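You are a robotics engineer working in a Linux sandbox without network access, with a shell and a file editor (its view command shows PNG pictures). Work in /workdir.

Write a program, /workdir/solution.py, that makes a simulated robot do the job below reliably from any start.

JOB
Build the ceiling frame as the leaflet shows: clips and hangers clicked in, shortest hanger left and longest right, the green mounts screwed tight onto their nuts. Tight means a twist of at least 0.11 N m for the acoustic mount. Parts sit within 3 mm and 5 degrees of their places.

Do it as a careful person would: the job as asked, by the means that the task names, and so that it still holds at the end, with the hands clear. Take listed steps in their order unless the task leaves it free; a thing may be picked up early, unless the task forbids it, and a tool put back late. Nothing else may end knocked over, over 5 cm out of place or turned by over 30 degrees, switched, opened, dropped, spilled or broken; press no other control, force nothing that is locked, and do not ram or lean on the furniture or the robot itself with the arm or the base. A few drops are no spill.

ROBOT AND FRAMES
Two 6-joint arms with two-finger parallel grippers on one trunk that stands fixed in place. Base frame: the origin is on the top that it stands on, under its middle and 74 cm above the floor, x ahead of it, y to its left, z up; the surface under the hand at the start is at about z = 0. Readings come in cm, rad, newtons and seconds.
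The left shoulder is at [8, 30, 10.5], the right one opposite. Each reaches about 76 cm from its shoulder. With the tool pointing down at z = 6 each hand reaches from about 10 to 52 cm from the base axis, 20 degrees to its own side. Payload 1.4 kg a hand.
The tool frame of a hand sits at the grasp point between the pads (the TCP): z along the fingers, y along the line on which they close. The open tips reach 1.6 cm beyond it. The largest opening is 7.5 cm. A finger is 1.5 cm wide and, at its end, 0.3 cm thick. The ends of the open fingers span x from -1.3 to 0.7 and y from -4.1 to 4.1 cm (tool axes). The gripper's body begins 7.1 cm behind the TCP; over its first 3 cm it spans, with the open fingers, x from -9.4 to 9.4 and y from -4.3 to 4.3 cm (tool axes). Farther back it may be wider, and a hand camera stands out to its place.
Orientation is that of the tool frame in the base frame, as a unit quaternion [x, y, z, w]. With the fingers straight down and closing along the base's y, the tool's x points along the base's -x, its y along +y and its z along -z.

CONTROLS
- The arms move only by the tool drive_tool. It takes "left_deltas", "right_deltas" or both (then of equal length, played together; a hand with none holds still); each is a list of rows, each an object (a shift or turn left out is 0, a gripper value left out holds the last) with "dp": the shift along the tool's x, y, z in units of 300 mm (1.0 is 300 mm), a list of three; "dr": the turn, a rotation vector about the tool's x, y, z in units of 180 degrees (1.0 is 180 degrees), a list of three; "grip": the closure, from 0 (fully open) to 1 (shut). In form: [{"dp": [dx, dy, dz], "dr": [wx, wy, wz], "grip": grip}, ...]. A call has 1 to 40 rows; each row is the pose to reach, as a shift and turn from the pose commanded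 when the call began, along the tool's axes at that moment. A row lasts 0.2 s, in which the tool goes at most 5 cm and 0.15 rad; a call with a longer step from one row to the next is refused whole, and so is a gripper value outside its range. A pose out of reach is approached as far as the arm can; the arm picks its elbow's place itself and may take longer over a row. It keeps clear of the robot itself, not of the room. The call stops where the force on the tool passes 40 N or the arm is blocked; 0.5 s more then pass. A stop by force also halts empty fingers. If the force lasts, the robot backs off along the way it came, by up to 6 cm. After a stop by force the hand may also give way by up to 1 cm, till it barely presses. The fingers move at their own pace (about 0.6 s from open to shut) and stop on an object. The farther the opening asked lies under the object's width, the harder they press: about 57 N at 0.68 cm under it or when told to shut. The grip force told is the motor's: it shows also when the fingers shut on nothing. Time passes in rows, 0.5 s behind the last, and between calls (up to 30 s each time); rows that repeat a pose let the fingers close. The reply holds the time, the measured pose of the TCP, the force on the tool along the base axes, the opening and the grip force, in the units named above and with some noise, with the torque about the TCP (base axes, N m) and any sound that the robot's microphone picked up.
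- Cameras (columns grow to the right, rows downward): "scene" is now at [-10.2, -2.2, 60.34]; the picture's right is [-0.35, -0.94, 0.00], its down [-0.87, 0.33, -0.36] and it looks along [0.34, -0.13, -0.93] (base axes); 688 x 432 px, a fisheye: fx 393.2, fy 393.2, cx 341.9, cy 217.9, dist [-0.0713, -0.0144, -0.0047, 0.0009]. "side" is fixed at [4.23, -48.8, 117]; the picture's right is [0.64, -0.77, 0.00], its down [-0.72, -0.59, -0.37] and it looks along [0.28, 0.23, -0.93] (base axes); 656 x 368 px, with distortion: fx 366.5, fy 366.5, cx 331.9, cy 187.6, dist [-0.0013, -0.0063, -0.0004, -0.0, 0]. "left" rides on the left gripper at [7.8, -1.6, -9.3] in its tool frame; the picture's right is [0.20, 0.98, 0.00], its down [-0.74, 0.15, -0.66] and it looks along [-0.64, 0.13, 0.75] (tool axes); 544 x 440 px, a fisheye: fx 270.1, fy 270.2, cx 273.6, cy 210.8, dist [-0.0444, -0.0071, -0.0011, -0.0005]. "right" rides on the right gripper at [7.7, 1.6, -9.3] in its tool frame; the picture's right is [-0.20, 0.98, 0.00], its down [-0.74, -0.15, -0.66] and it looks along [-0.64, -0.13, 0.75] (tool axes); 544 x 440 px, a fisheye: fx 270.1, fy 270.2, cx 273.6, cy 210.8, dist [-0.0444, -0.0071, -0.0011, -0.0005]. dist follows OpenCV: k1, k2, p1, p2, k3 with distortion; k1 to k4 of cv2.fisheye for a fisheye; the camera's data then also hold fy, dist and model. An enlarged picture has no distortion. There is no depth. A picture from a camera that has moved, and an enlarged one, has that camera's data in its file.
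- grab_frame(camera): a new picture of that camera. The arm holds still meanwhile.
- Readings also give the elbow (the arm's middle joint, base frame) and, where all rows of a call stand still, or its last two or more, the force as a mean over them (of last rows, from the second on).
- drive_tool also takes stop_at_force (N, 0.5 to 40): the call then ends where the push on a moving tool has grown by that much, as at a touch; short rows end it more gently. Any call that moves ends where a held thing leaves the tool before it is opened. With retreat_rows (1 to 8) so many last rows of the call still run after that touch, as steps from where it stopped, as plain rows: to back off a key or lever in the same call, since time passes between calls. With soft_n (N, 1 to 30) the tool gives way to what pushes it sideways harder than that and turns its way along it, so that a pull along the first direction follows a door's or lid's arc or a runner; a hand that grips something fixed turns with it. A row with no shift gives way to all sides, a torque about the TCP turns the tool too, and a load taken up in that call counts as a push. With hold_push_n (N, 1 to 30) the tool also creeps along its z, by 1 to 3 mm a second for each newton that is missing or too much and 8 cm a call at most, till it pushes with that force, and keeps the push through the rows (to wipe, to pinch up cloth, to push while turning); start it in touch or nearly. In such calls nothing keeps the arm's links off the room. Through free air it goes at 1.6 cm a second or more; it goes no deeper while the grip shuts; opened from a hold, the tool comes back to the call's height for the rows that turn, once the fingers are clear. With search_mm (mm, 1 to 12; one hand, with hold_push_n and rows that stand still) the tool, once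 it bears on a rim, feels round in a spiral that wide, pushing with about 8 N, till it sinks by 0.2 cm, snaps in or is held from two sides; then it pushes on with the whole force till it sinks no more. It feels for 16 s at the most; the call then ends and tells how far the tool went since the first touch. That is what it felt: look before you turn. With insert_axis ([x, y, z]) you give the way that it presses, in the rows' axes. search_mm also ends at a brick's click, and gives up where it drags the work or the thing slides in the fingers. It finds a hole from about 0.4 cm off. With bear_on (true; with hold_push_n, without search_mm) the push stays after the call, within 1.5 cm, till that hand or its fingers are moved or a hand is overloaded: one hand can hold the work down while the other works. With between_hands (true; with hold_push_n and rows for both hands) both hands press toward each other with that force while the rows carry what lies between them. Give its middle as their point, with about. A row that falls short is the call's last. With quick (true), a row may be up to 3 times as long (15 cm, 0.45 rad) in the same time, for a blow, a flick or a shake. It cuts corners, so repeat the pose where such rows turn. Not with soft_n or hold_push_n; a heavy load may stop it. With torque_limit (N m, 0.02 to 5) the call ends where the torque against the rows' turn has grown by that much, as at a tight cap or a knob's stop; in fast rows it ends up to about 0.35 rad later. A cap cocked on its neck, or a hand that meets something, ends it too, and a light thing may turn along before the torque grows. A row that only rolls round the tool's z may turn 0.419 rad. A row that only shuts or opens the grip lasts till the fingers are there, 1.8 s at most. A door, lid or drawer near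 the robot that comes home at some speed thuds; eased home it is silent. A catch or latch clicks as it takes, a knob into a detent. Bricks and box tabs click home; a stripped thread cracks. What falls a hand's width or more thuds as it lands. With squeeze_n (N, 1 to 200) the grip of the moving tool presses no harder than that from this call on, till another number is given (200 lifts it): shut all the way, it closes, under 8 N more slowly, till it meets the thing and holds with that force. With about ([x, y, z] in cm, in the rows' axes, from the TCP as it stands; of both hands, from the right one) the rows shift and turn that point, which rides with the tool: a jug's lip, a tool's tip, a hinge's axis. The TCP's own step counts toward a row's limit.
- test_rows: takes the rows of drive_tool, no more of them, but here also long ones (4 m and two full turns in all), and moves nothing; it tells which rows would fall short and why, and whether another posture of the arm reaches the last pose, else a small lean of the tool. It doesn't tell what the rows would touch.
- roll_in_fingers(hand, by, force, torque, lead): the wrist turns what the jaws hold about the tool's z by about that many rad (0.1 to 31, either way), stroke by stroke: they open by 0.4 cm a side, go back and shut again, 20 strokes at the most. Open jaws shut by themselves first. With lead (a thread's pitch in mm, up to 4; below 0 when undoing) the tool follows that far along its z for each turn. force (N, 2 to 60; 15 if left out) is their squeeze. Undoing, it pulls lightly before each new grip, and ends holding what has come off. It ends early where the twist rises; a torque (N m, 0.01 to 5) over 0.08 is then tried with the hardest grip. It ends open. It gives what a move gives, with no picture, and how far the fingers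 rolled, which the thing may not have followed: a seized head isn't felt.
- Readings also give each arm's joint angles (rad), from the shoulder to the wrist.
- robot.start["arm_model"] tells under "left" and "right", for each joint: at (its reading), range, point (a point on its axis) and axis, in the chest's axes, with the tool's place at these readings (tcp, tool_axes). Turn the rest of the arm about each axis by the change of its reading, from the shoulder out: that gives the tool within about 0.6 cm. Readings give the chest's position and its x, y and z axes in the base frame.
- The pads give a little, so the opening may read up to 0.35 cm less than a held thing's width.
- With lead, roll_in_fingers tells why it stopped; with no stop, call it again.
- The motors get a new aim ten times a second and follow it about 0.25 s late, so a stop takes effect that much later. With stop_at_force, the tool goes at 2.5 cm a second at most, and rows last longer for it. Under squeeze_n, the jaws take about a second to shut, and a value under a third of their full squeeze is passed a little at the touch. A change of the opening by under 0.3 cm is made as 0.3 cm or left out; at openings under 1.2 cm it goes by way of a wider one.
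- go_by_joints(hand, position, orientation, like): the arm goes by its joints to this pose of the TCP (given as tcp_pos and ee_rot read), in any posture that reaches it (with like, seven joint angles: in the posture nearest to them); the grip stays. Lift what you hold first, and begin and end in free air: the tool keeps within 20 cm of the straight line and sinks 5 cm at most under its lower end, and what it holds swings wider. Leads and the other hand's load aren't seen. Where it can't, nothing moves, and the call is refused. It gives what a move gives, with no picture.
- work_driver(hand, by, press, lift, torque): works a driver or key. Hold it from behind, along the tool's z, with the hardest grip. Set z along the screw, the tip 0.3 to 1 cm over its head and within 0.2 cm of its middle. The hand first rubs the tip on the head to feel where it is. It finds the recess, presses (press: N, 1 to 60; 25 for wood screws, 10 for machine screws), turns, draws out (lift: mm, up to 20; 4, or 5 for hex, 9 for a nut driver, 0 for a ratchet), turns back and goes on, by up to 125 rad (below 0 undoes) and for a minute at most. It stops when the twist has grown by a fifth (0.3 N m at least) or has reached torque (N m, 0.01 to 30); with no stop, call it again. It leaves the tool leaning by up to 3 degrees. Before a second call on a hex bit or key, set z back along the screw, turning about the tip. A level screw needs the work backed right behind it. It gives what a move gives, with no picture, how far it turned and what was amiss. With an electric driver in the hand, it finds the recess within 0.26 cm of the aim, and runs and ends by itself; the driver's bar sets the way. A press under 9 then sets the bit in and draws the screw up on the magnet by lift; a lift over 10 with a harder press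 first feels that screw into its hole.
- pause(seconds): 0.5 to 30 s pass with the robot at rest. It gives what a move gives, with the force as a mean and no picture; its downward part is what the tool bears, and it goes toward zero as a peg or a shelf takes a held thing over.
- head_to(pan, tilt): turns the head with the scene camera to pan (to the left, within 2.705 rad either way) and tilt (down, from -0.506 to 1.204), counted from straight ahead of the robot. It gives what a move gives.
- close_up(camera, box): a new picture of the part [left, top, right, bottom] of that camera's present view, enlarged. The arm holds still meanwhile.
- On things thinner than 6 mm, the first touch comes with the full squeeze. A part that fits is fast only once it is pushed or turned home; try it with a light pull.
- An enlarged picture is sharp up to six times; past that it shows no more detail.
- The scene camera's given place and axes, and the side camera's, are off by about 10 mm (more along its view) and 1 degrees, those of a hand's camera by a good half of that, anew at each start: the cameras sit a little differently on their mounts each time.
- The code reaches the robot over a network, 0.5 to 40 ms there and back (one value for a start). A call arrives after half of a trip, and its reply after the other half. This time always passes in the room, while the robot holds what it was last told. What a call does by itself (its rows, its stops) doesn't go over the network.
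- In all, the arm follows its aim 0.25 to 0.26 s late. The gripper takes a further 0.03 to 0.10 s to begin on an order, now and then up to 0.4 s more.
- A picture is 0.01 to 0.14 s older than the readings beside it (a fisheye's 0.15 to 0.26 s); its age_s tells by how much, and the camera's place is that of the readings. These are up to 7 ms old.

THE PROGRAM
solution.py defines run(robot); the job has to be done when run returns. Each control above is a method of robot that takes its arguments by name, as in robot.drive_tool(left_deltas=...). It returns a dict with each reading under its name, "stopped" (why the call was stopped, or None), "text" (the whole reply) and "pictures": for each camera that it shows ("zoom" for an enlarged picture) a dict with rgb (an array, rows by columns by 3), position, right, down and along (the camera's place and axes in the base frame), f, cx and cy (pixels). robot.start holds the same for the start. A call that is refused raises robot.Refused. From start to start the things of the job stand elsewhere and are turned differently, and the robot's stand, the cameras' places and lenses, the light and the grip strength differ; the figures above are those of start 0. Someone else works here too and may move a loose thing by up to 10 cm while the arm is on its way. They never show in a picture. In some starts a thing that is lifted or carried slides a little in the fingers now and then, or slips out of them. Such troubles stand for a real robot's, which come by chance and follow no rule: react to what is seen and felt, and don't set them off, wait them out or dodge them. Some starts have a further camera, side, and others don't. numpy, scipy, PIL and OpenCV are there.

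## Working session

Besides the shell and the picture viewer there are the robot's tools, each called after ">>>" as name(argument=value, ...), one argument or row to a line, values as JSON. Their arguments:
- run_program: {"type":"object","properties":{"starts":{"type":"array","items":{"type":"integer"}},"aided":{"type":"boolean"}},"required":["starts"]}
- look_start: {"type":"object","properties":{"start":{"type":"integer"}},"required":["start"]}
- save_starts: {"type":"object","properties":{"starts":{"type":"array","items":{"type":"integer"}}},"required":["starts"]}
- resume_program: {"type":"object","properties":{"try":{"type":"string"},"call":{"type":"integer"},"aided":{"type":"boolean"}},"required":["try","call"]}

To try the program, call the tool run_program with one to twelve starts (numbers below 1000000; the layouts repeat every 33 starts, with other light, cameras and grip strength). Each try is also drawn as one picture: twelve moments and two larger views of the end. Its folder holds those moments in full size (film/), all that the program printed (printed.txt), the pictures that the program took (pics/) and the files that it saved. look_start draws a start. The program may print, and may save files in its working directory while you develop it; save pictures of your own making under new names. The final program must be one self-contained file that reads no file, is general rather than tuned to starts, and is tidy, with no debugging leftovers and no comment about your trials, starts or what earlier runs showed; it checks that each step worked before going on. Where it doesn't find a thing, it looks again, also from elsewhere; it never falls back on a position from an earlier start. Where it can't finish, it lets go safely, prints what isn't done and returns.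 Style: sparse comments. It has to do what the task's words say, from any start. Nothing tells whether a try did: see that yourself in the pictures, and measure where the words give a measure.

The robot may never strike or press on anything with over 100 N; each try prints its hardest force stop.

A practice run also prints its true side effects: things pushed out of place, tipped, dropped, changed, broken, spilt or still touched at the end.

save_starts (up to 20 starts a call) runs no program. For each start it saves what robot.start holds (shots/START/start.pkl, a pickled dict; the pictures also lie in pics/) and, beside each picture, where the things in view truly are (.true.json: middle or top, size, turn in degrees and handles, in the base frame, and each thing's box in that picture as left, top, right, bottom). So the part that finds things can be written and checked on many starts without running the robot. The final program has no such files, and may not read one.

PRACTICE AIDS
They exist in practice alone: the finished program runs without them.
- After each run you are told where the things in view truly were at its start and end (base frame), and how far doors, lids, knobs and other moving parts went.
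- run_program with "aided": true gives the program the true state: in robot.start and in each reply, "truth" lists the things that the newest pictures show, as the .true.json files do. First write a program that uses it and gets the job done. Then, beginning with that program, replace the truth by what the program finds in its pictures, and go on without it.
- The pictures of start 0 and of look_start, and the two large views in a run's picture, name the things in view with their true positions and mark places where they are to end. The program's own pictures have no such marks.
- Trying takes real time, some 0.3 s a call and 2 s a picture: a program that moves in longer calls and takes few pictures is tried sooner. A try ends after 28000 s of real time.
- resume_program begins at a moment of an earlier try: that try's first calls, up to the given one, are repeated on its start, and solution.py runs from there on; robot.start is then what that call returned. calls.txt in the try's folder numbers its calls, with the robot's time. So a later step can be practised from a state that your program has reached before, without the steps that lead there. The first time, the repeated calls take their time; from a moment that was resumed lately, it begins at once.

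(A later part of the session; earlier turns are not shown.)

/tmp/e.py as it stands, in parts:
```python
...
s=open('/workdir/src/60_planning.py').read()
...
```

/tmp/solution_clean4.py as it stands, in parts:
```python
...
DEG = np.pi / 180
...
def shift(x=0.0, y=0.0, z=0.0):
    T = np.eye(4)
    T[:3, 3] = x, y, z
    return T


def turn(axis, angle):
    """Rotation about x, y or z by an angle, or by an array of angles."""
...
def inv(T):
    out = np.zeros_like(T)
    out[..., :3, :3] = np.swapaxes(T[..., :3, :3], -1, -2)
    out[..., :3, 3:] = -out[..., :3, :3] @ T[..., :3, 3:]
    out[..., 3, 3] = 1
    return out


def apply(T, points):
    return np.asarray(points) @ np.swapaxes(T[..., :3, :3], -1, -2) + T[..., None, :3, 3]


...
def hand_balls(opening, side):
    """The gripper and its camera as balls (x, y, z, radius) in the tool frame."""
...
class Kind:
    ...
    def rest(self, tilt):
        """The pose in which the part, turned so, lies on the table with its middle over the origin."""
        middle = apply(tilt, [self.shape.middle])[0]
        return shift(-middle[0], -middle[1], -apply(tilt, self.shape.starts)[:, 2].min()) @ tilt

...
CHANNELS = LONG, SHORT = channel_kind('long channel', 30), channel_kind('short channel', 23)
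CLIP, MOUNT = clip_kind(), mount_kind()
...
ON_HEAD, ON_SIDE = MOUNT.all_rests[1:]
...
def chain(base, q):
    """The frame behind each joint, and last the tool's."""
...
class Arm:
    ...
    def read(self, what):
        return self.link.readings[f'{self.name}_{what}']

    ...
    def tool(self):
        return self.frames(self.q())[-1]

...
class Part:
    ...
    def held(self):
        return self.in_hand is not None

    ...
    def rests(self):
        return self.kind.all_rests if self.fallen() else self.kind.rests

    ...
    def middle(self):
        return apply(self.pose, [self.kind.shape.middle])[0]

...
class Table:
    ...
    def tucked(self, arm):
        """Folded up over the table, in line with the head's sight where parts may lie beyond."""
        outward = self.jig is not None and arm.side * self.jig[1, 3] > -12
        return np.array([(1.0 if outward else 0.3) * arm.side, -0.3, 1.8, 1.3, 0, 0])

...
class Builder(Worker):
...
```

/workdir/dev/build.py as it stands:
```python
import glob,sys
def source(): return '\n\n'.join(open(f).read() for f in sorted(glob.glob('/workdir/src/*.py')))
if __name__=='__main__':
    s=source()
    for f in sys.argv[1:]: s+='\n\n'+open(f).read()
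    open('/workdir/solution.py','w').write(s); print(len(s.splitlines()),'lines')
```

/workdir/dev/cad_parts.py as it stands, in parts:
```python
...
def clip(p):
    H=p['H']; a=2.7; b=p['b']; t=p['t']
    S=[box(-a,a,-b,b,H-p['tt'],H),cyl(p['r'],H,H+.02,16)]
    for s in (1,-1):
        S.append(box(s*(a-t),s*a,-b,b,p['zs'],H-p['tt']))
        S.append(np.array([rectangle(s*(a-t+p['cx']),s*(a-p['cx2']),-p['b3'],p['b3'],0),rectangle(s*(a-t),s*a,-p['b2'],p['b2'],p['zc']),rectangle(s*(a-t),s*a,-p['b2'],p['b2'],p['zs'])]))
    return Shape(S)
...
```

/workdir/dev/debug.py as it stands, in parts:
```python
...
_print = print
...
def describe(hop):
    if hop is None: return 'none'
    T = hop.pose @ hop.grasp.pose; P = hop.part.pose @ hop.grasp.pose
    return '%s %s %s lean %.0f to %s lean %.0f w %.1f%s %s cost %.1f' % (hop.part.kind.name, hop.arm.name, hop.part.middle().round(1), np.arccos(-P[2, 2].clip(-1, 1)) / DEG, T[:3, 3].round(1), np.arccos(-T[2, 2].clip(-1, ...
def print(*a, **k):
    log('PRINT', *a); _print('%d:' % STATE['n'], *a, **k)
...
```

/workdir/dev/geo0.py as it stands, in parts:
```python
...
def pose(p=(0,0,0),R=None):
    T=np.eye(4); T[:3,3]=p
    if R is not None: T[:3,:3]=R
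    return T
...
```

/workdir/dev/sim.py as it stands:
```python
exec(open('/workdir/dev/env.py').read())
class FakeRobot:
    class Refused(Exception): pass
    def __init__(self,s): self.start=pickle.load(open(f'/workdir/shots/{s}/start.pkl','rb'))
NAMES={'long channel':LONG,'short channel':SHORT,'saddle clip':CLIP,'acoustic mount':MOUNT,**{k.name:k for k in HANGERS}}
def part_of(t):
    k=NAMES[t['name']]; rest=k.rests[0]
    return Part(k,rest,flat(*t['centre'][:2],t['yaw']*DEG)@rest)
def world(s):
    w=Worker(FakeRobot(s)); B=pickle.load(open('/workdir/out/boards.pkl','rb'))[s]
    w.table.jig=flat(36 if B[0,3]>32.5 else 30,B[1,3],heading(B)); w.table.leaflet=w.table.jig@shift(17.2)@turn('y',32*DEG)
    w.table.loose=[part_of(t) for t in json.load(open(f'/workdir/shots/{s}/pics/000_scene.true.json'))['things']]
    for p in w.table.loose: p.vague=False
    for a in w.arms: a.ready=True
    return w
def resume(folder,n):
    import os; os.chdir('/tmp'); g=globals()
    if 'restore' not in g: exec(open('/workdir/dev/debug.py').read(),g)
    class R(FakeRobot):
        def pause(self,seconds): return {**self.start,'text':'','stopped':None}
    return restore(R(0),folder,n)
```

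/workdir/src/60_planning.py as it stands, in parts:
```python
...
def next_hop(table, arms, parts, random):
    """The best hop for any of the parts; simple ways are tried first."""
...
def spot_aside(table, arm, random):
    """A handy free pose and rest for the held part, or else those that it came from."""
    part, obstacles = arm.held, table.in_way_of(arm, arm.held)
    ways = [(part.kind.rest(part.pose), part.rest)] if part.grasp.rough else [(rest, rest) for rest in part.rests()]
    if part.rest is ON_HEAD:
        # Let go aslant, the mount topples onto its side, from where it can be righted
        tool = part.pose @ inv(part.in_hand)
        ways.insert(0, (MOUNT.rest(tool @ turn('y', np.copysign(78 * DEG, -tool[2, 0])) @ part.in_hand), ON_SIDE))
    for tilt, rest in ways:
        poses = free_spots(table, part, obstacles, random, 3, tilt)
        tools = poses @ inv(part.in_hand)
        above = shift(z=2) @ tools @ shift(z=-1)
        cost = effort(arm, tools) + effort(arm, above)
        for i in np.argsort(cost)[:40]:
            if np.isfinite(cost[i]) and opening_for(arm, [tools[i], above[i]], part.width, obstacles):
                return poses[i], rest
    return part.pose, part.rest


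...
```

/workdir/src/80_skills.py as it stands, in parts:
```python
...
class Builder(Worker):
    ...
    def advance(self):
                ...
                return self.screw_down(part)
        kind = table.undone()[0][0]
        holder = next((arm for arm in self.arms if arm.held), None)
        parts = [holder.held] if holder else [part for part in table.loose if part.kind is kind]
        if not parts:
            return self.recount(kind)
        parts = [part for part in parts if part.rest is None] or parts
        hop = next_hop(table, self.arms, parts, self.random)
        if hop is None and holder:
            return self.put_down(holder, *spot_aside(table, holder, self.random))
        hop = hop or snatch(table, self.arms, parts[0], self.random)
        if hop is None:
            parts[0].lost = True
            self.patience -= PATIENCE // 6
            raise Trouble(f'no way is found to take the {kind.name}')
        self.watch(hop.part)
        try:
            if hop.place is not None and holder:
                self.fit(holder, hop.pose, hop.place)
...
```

View /workdir/out/m.png

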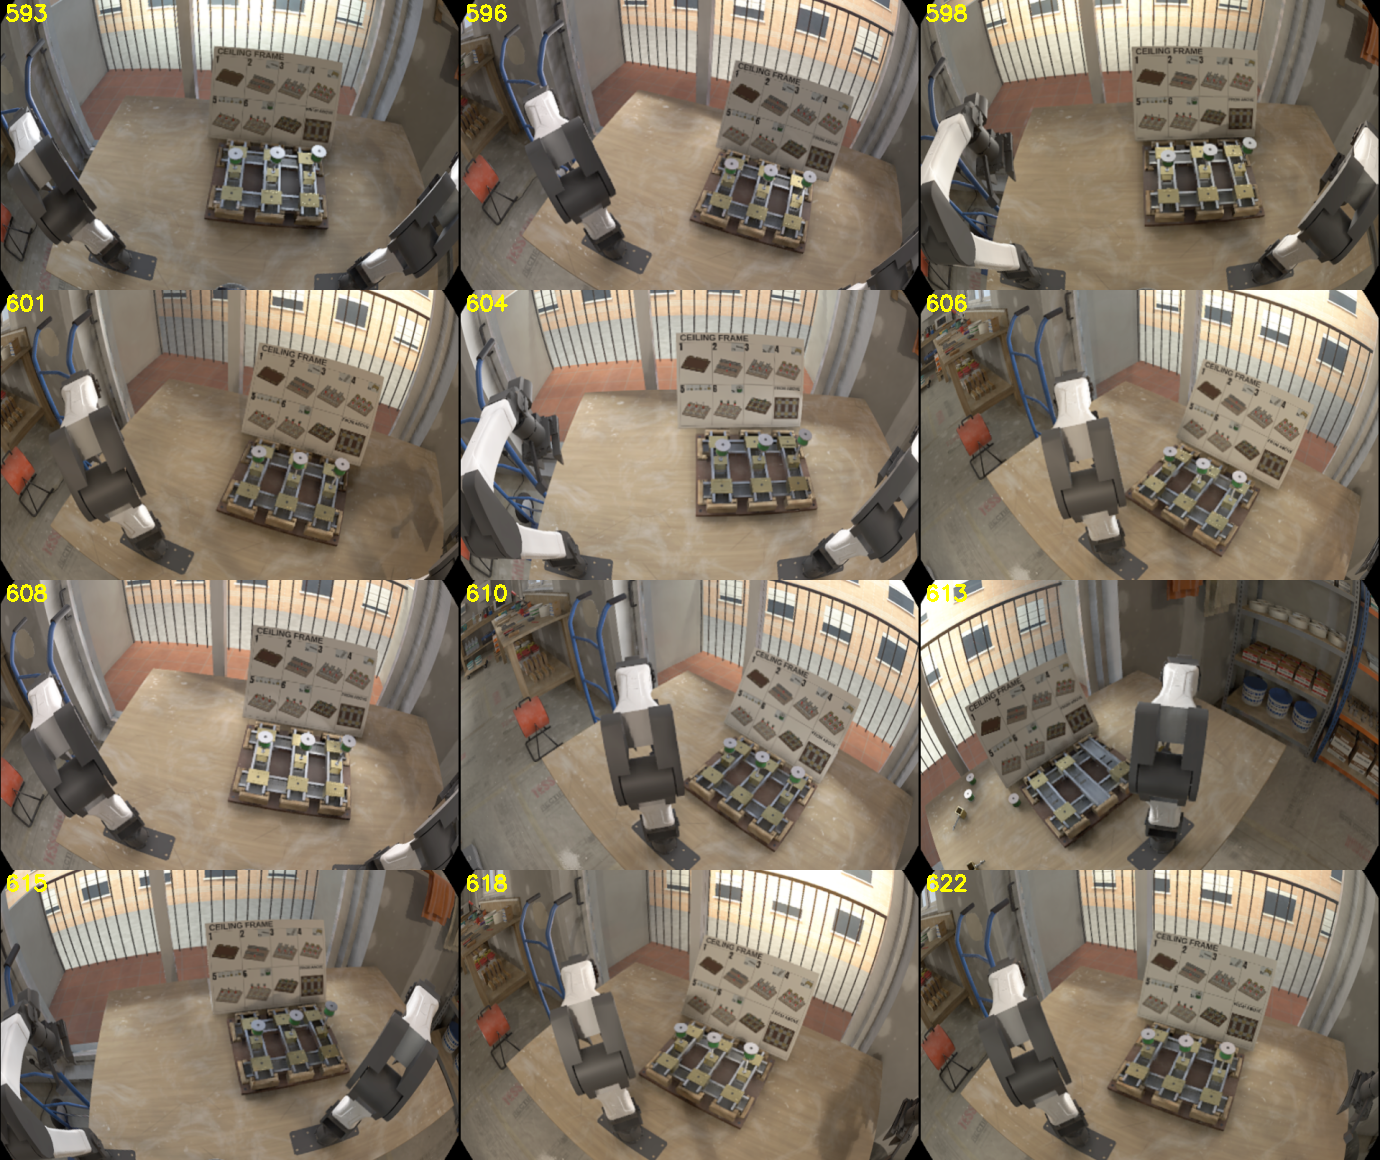

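```bash
cd /workdir; cp -r src /tmp/src_clean4; cat > dev/t_613.py <<'E'
exec(open('/workdir/dev/sim.py').read())
w=world(19); t=w.table; arm=w.arms[1]
for a in w.arms:
    T=chain(a.base,t.tucked(a))[-1]; w.link.readings={**w.link.readings,a.name+'_tcp_pos':T[:3,3],a.name+'_ee_rot':Rotation.from_matrix(T[:3,:3]).as_quat()}
far=min([p for p in t.loose if p.kind is CLIP],key=lambda p:np.hypot(*(p.middle()[:2]-(43.5,-78.4))))
t.loose=[p for p in t.loose if p.kind not in CHANNELS and (p.kind is not CLIP or p is far)]
hop=next_hop(t,w.arms,[far],w.random); T=far.pose@hop.grasp.pose
print('grasp width',hop.grasp.width,'lean %.0f'%(np.arccos(-T[2,2])/DEG),'camera over table %.2f'%(apply(T,hand_balls(5,-1)[-1:,:3])[0,2]-2.3))
for lean,dx in ((0,0),(1,0),(3,0),(3,0.3),(3,-0.3),(6,0.3),(6,-0.3),(-3,0)):
    far.grasp,far.width,arm.held=hop.grasp,hop.grasp.width,far
    far.in_hand=inv(hop.grasp.pose@turn('y',-lean*DEG)@shift(dx))
    h=next_hop(t,w.arms,[far],w.random); pose,rest=spot_aside(t,arm,w.random)
    print(lean,dx,'hop',h and h.pose[:2,3],'aside',pose[:3,3],'tilt %.0f'%(np.arccos(pose[2,2].clip(-1,1))/DEG),'SAME' if pose is far.pose else '')
E
python3 dev/t_613.py
python3 - <<'E'
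p='/workdir/src/60_planning.py'; s=open(p).read()
old=s[s.index("    ways = [(part.kind.rest(part.pose), part.rest)] if"):s.index("    for tilt, rest in ways:")]
new='''    tool = part.pose @ inv(part.in_hand)

    def aslant(degrees):
        """How the part stands on the table with the hand turned that much toward upright."""
        return part.kind.rest(tool @ turn('y', np.copysign(degrees * DEG, -tool[2, 0])) @ part.in_hand)

    ways = [(aslant(0), part.rest)] if part.grasp.rough else [(rest, rest) for rest in part.rests()]
    ways += [(aslant(degrees), part.rest) for degrees in (5, 10)]
    if part.rest is ON_HEAD:
        # Let go aslant, the mount topples onto its side, from where it can be righted
        ways.insert(0, (aslant(78), ON_SIDE))
'''
open(p,'w').write(s.replace(old,new))
p='/workdir/src/80_skills.py'; s=open(p).read()
old='''        if hop is None and holder:
            return self.put_down'''
new='''        if hop is None and holder:
            holder.failed.append(holder.held.pose @ holder.held.grasp.pose)
            return self.put_down'''
assert old in s
open(p,'w').write(s.replace(old,new))
E
echo AFTER; python3 dev/t_613.py
```

```text
grasp width 4.2 lean 54 camera over table 0.14
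0 0 hop [  8.85 -61.01] aside [ 39.51 -74.49   0.  ] tilt 0 
1 0 hop None aside [ 43.5 -78.4   0. ] tilt 0 SAME
3 0 hop None aside [ 43.5 -78.4   0. ] tilt 0 SAME
3 0.3 hop None aside [ 43.5 -78.4   0. ] tilt 0 SAME
3 -0.3 hop None aside [ 43.5 -78.4   0. ] tilt 0 SAME
6 0.3 hop None aside [ 43.5 -78.4   0. ] tilt 0 SAME
6 -0.3 hop None aside [ 43.5 -78.4   0. ] tilt 0 SAME
-3 0 hop [ 22.47 -52.48] aside [ 47.4  -65.54   0.  ] tilt 0 
AFTER
grasp width 4.2 lean 54 camera over table 0.14
0 0 hop [  8.85 -61.01] aside [ 39.51 -74.49   0.  ] tilt 0 
1 0 hop None aside [ 29.92 -78.32   0.23] tilt 5 
3 0 hop None aside [ 41.83 -70.56   0.23] tilt 5 
3 0.3 hop None aside [ 34.32 -74.08   0.23] tilt 5 
3 -0.3 hop None aside [ 39.46 -71.3    0.23] tilt 5 
6 0.3 hop None aside [ 38.51 -73.34   0.45] tilt 10 
6 -0.3 hop None aside [26.95 21.04  0.23] tilt 5 
-3 0 hop [ 26.9  -49.28] aside [ 33.18 -77.53   0.  ] tilt 0 
```

```bash
cd /workdir; cat > /tmp/far.py <<'E'
_undone = Table.undone
Table.undone = lambda self: [x for x in _undone(self) if x[0] not in CHANNELS]
_next = next_hop
def next_hop(table, arms, parts, random):
    if 'far' not in STATE: STATE['far'] = max(parts, key=lambda p: np.hypot(*(p.middle()[:2] - (6, -30))))
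    far = STATE['far']
    if STATE['n'] > 330: raise KeyboardInterrupt
    if far.held() and 'forced' not in STATE:
        STATE['forced'] = 1; far.in_hand = turn('y', 2.5 * DEG) @ far.in_hand
    hop = _next(table, arms, [far], random)
    _print(STATE['n'], describe(hop))
    if hop and hop.place is not None and far.held(): raise KeyboardInterrupt
    return hop
Builder.advance = _advance
_run2 = run
def run(robot):
    try: _run2(robot)
    except KeyboardInterrupt: _print('cut short')
E
python3 dev/build.py dev/debug.py /tmp/far.py
```

```text
2411 lines
```

>>> run_program(
  starts=[613,615,593],
)

```text
start 613: the program ran to its end; ended at 226 s after 167 calls; force stops 0; side effects: cf clip5 is still touched; picture: runs/070_start613/film.png
truly, at the start (base frame, cm): long channel middle [32.6, -49.2, 0.9], turned -3.0 degrees; long channel middle [38.0, -58.2, 0.9], turned -2.0 degrees; short channel middle [21.2, -4.8, 0.9], turned 166.0 degrees; short channel middle [33.0, 4.5, 0.9], turned 0.0 degrees; short channel middle [18.0, 11.6, 0.9], turned 4.0 degrees; saddle clip middle [3.9, -56.1, 1.6], turned -84.0 degrees; saddle clip middle [13.0, -77.2, 1.6], turned 152.0 degrees; saddle clip middle [27.0, -68.9, 1.6], turned -122.0 degrees; saddle clip middle [32.8, -79.0, 1.6], turned -22.0 degrees; saddle clip middle [52.6, -65.7, 1.6], turned -101.0 degrees; saddle clip middle [43.5, -78.4, 1.6], turned -8.0 degrees; short hanger middle [33.6, 17.8, 1.3], turned -90.0 degrees; medium hanger middle [53.4, 17.7, 1.3], turned 123.0 degrees; long hanger middle [19.1, 27.0, 1.0], turned 70.0 degrees; acoustic mount middle [45.1, -6.4, 1.5], turned -138.0 degrees; acoustic mount middle [59.1, 8.5, 1.5], turned 55.0 degrees
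truly, at the end (base frame, cm): long channel middle [32.6, -49.2, 0.9], turned -3.0 degrees; long channel middle [38.0, -58.2, 0.9], turned -2.0 degrees; short channel middle [21.2, -4.8, 0.9], turned 166.0 degrees; short channel middle [33.0, 4.5, 0.9], turned 0.0 degrees; short channel middle [18.0, 11.6, 0.9], turned 4.0 degrees; saddle clip middle [3.9, -56.1, 1.6], turned -84.0 degrees; saddle clip middle [13.0, -77.2, 1.6], turned 152.0 degrees; saddle clip middle [27.0, -68.9, 1.6], turned -122.0 degrees; saddle clip middle [32.8, -79.0, 1.6], turned -22.0 degrees; saddle clip middle [52.6, -65.7, 1.6], turned -101.0 degrees; saddle clip middle [8.8, -64.3, 4.9], turned -44.0 degrees; short hanger middle [33.6, 17.8, 1.3], turned -90.0 degrees; medium hanger middle [53.4, 17.7, 1.3], turned 123.0 degrees; long hanger middle [19.1, 27.0, 1.0], turned 70.0 degrees; acoustic mount middle [45.1, -6.4, 1.5], turned -138.0 degrees; acoustic mount middle [59.1, 8.5, 1.5], turned 55.0 degrees
137 clip right [ 44.1 -78.4   1.5] lean 48 to [  7.9 -63.7   2.8] lean 48 w 5.4 spot cost 9.0
148 clip right [ 43.9 -78.3   1.5] lean 48 to [  9.9 -63.5   2.8] lean 48 w 5.4 spot cost 6.4
159 clip right [  9.3 -64.2   1.5] lean 6 to [ 29.5 -26.4   5.1] lean 6 w 5.4 PLACE cost 2.8
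167 clip right [  9.2 -64.2   1.5] lean 6 to [ 29.5 -26.4   5.1] lean 6 w 5.4 PLACE cost 2.7
real 294 s, cpu 77 s
cut short

start 615: the program ran to its end; ended at 232 s after 170 calls; force stops 0; side effects: cf clip4 is still touched; picture: runs/070_start615/film.png
truly, at the start (base frame, cm): long channel middle [34.9, -51.0, 0.9], turned 1.0 degrees; long channel middle [41.0, -58.3, 0.9], turned 0.0 degrees; short channel middle [34.2, 1.7, 0.9], turned -178.0 degrees; short channel middle [10.4, 6.7, 0.9], turned 99.0 degrees; short channel middle [28.1, 9.1, 0.9], turned -4.0 degrees; saddle clip middle [23.9, -69.5, 1.6], turned -92.0 degrees; saddle clip middle [11.0, -80.3, 1.6], turned 46.0 degrees; saddle clip middle [20.6, -61.0, 1.6], turned -123.0 degrees; saddle clip middle [30.0, -83.3, 1.6], turned 63.0 degrees; saddle clip middle [53.8, -73.2, 1.6], turned -82.0 degrees; saddle clip middle [45.6, -72.8, 1.6], turned 174.0 degrees; short hanger middle [37.1, 26.6, 1.3], turned 129.0 degrees; medium hanger middle [49.7, 20.9, 1.3], turned 31.0 degrees; long hanger middle [17.7, 29.0, 1.0], turned 115.0 degrees; acoustic mount middle [53.1, -1.1, 1.5], turned -29.0 degrees; acoustic mount middle [52.0, 10.0, 1.5], turned -176.0 degrees
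truly, at the end (base frame, cm): long channel middle [34.9, -51.0, 0.9], turned 1.0 degrees; long channel middle [41.0, -58.3, 0.9], turned 0.0 degrees; short channel middle [34.2, 1.7, 0.9], turned -178.0 degrees; short channel middle [10.4, 6.7, 0.9], turned 99.0 degrees; short channel middle [28.1, 9.1, 0.9], turned -4.0 degrees; saddle clip middle [23.9, -69.5, 1.6], turned -92.0 degrees; saddle clip middle [11.0, -80.3, 1.6], turned 46.0 degrees; saddle clip middle [20.6, -61.0, 1.6], turned -123.0 degrees; saddle clip middle [30.0, -83.3, 1.6], turned 63.0 degrees; saddle clip middle [31.1, 18.9, 5.2], turned -73.0 degrees; saddle clip middle [45.6, -72.8, 1.6], turned 174.0 degrees; short hanger middle [37.1, 26.6, 1.3], turned 129.0 degrees; medium hanger middle [49.7, 20.9, 1.3], turned 31.0 degrees; long hanger middle [17.7, 29.0, 1.0], turned 115.0 degrees; acoustic mount middle [53.1, -1.1, 1.5], turned -29.0 degrees; acoustic mount middle [52.0, 10.0, 1.5], turned -176.0 degrees
138 clip right [ 52.8 -73.1   1.5] lean 52 to [  8.6 -57.1   3.1] lean 52 w 5.4 rough spot cost 12.9
148 none
160 clip right [29.2 19.2  1.5] lean 30 to [ 41.2 -36.9   5. ] lean 30 w 5.4 PLACE cost 3.9
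162 clip right [30.  19.6  1.5] lean 36 to [ 41.1 -15.9   4.9] lean 36 w 5.4 PLACE cost 4.6
170 clip right [30.1 19.6  1.5] lean 36 to [ 41.1 -15.9   4.9] lean 36 w 5.4 PLACE cost 3.7
real 300 s, cpu 73 s
cut short

start 593: the program ran to its end; ended at 213 s after 152 calls; force stops 0; side effects: cf clip5 is still touched; picture: runs/070_start593/film.png
truly, at the start (base frame, cm): long channel middle [34.2, -30.2, 0.9], turned -1.0 degrees; long channel middle [36.5, -38.5, 0.9], turned 1.0 degrees; short channel middle [21.3, 14.9, 0.9], turned 179.0 degrees; short channel middle [38.2, 24.3, 0.9], turned 4.0 degrees; short channel middle [28.2, 36.3, 0.9], turned 0.0 degrees; saddle clip middle [22.9, -48.3, 1.6], turned -82.0 degrees; saddle clip middle [16.0, -62.2, 1.6], turned 166.0 degrees; saddle clip middle [30.3, -46.8, 1.6], turned -91.0 degrees; saddle clip middle [25.0, -58.2, 1.6], turned -47.0 degrees; saddle clip middle [47.9, -48.9, 1.6], turned -124.0 degrees; saddle clip middle [56.2, -60.8, 1.6], turned -171.0 degrees; short hanger middle [35.6, 44.6, 1.3], turned 179.0 degrees; medium hanger middle [47.5, 41.0, 1.3], turned 81.0 degrees; long hanger middle [19.6, 46.2, 1.0], turned 53.0 degrees; acoustic mount middle [57.5, 18.6, 1.5], turned -48.0 degrees; acoustic mount middle [56.3, 27.2, 1.5], turned -121.0 degrees
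truly, at the end (base frame, cm): long channel middle [34.2, -30.2, 0.9], turned -1.0 degrees; long channel middle [36.5, -38.5, 0.9], turned 1.0 degrees; short channel middle [21.3, 14.9, 0.9], turned 179.0 degrees; short channel middle [38.2, 24.3, 0.9], turned 4.0 degrees; short channel middle [28.2, 36.3, 0.9], turned 0.0 degrees; saddle clip middle [22.9, -48.3, 1.6], turned -82.0 degrees; saddle clip middle [16.0, -62.2, 1.6], turned 166.0 degrees; saddle clip middle [30.3, -46.8, 1.6], turned -91.0 degrees; saddle clip middle [25.0, -58.2, 1.6], turned -47.0 degrees; saddle clip middle [47.9, -48.9, 1.6], turned -124.0 degrees; saddle clip middle [16.7, -3.8, 5.0], turned -76.0 degrees; short hanger middle [35.6, 44.6, 1.3], turned 179.0 degrees; medium hanger middle [47.5, 41.0, 1.3], turned 81.0 degrees; long hanger middle [19.6, 46.2, 1.0], turned 53.0 degrees; acoustic mount middle [57.5, 18.6, 1.5], turned -48.0 degrees; acoustic mount middle [56.3, 27.2, 1.5], turned -121.0 degrees
119 clip right [ 55.7 -61.    1.5] lean 48 to [ 15.9 -10.2   3.6] lean 48 w 4.2 spot cost 7.4
132 clip right [ 55.7 -60.5   1.5] lean 48 to [16.5 -4.   3.6] lean 48 w 4.2 spot cost 6.6
144 clip right [16.3 -3.   1.5] lean 0 to [ 28.5 -17.1   5.1] lean 0 w 5.4 PLACE cost 2.8
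152 clip right [16.8 -3.2  1.5] lean 0 to [ 28.5 -17.1   5.1] lean 0 w 5.4 PLACE cost 2.7
real 258 s, cpu 57 s
cut short
```

```bash
cd /workdir; python3 dev/build.py; cp solution.py /tmp/solution_clean5.py; diff /tmp/solution_clean4.py solution.py; awk 'length>120' solution.py | wc -l; for s in 628 630 632 636 640 642 645 646 647 650 652 656; do ls -d runs/*_start$s shots/$s 2>/dev/null; done
```

```text
2258 lines
1615c1615,1622
<     ways = [(part.kind.rest(part.pose), part.rest)] if part.grasp.rough else [(rest, rest) for rest in part.rests()]
---
>     tool = part.pose @ inv(part.in_hand)
> 
>     def aslant(degrees):
>         """How the part stands on the table with the hand turned that much toward upright."""
>         return part.kind.rest(tool @ turn('y', np.copysign(degrees * DEG, -tool[2, 0])) @ part.in_hand)
> 
>     ways = [(aslant(0), part.rest)] if part.grasp.rough else [(rest, rest) for rest in part.rests()]
>     ways += [(aslant(degrees), part.rest) for degrees in (5, 10)]
1618,1619c1625
<         tool = part.pose @ inv(part.in_hand)
<         ways.insert(0, (MOUNT.rest(tool @ turn('y', np.copysign(78 * DEG, -tool[2, 0])) @ part.in_hand), ON_SIDE))
---
>         ways.insert(0, (aslant(78), ON_SIDE))
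2203a2210
>             holder.failed.append(holder.held.pose @ holder.held.grasp.pose)
0
```

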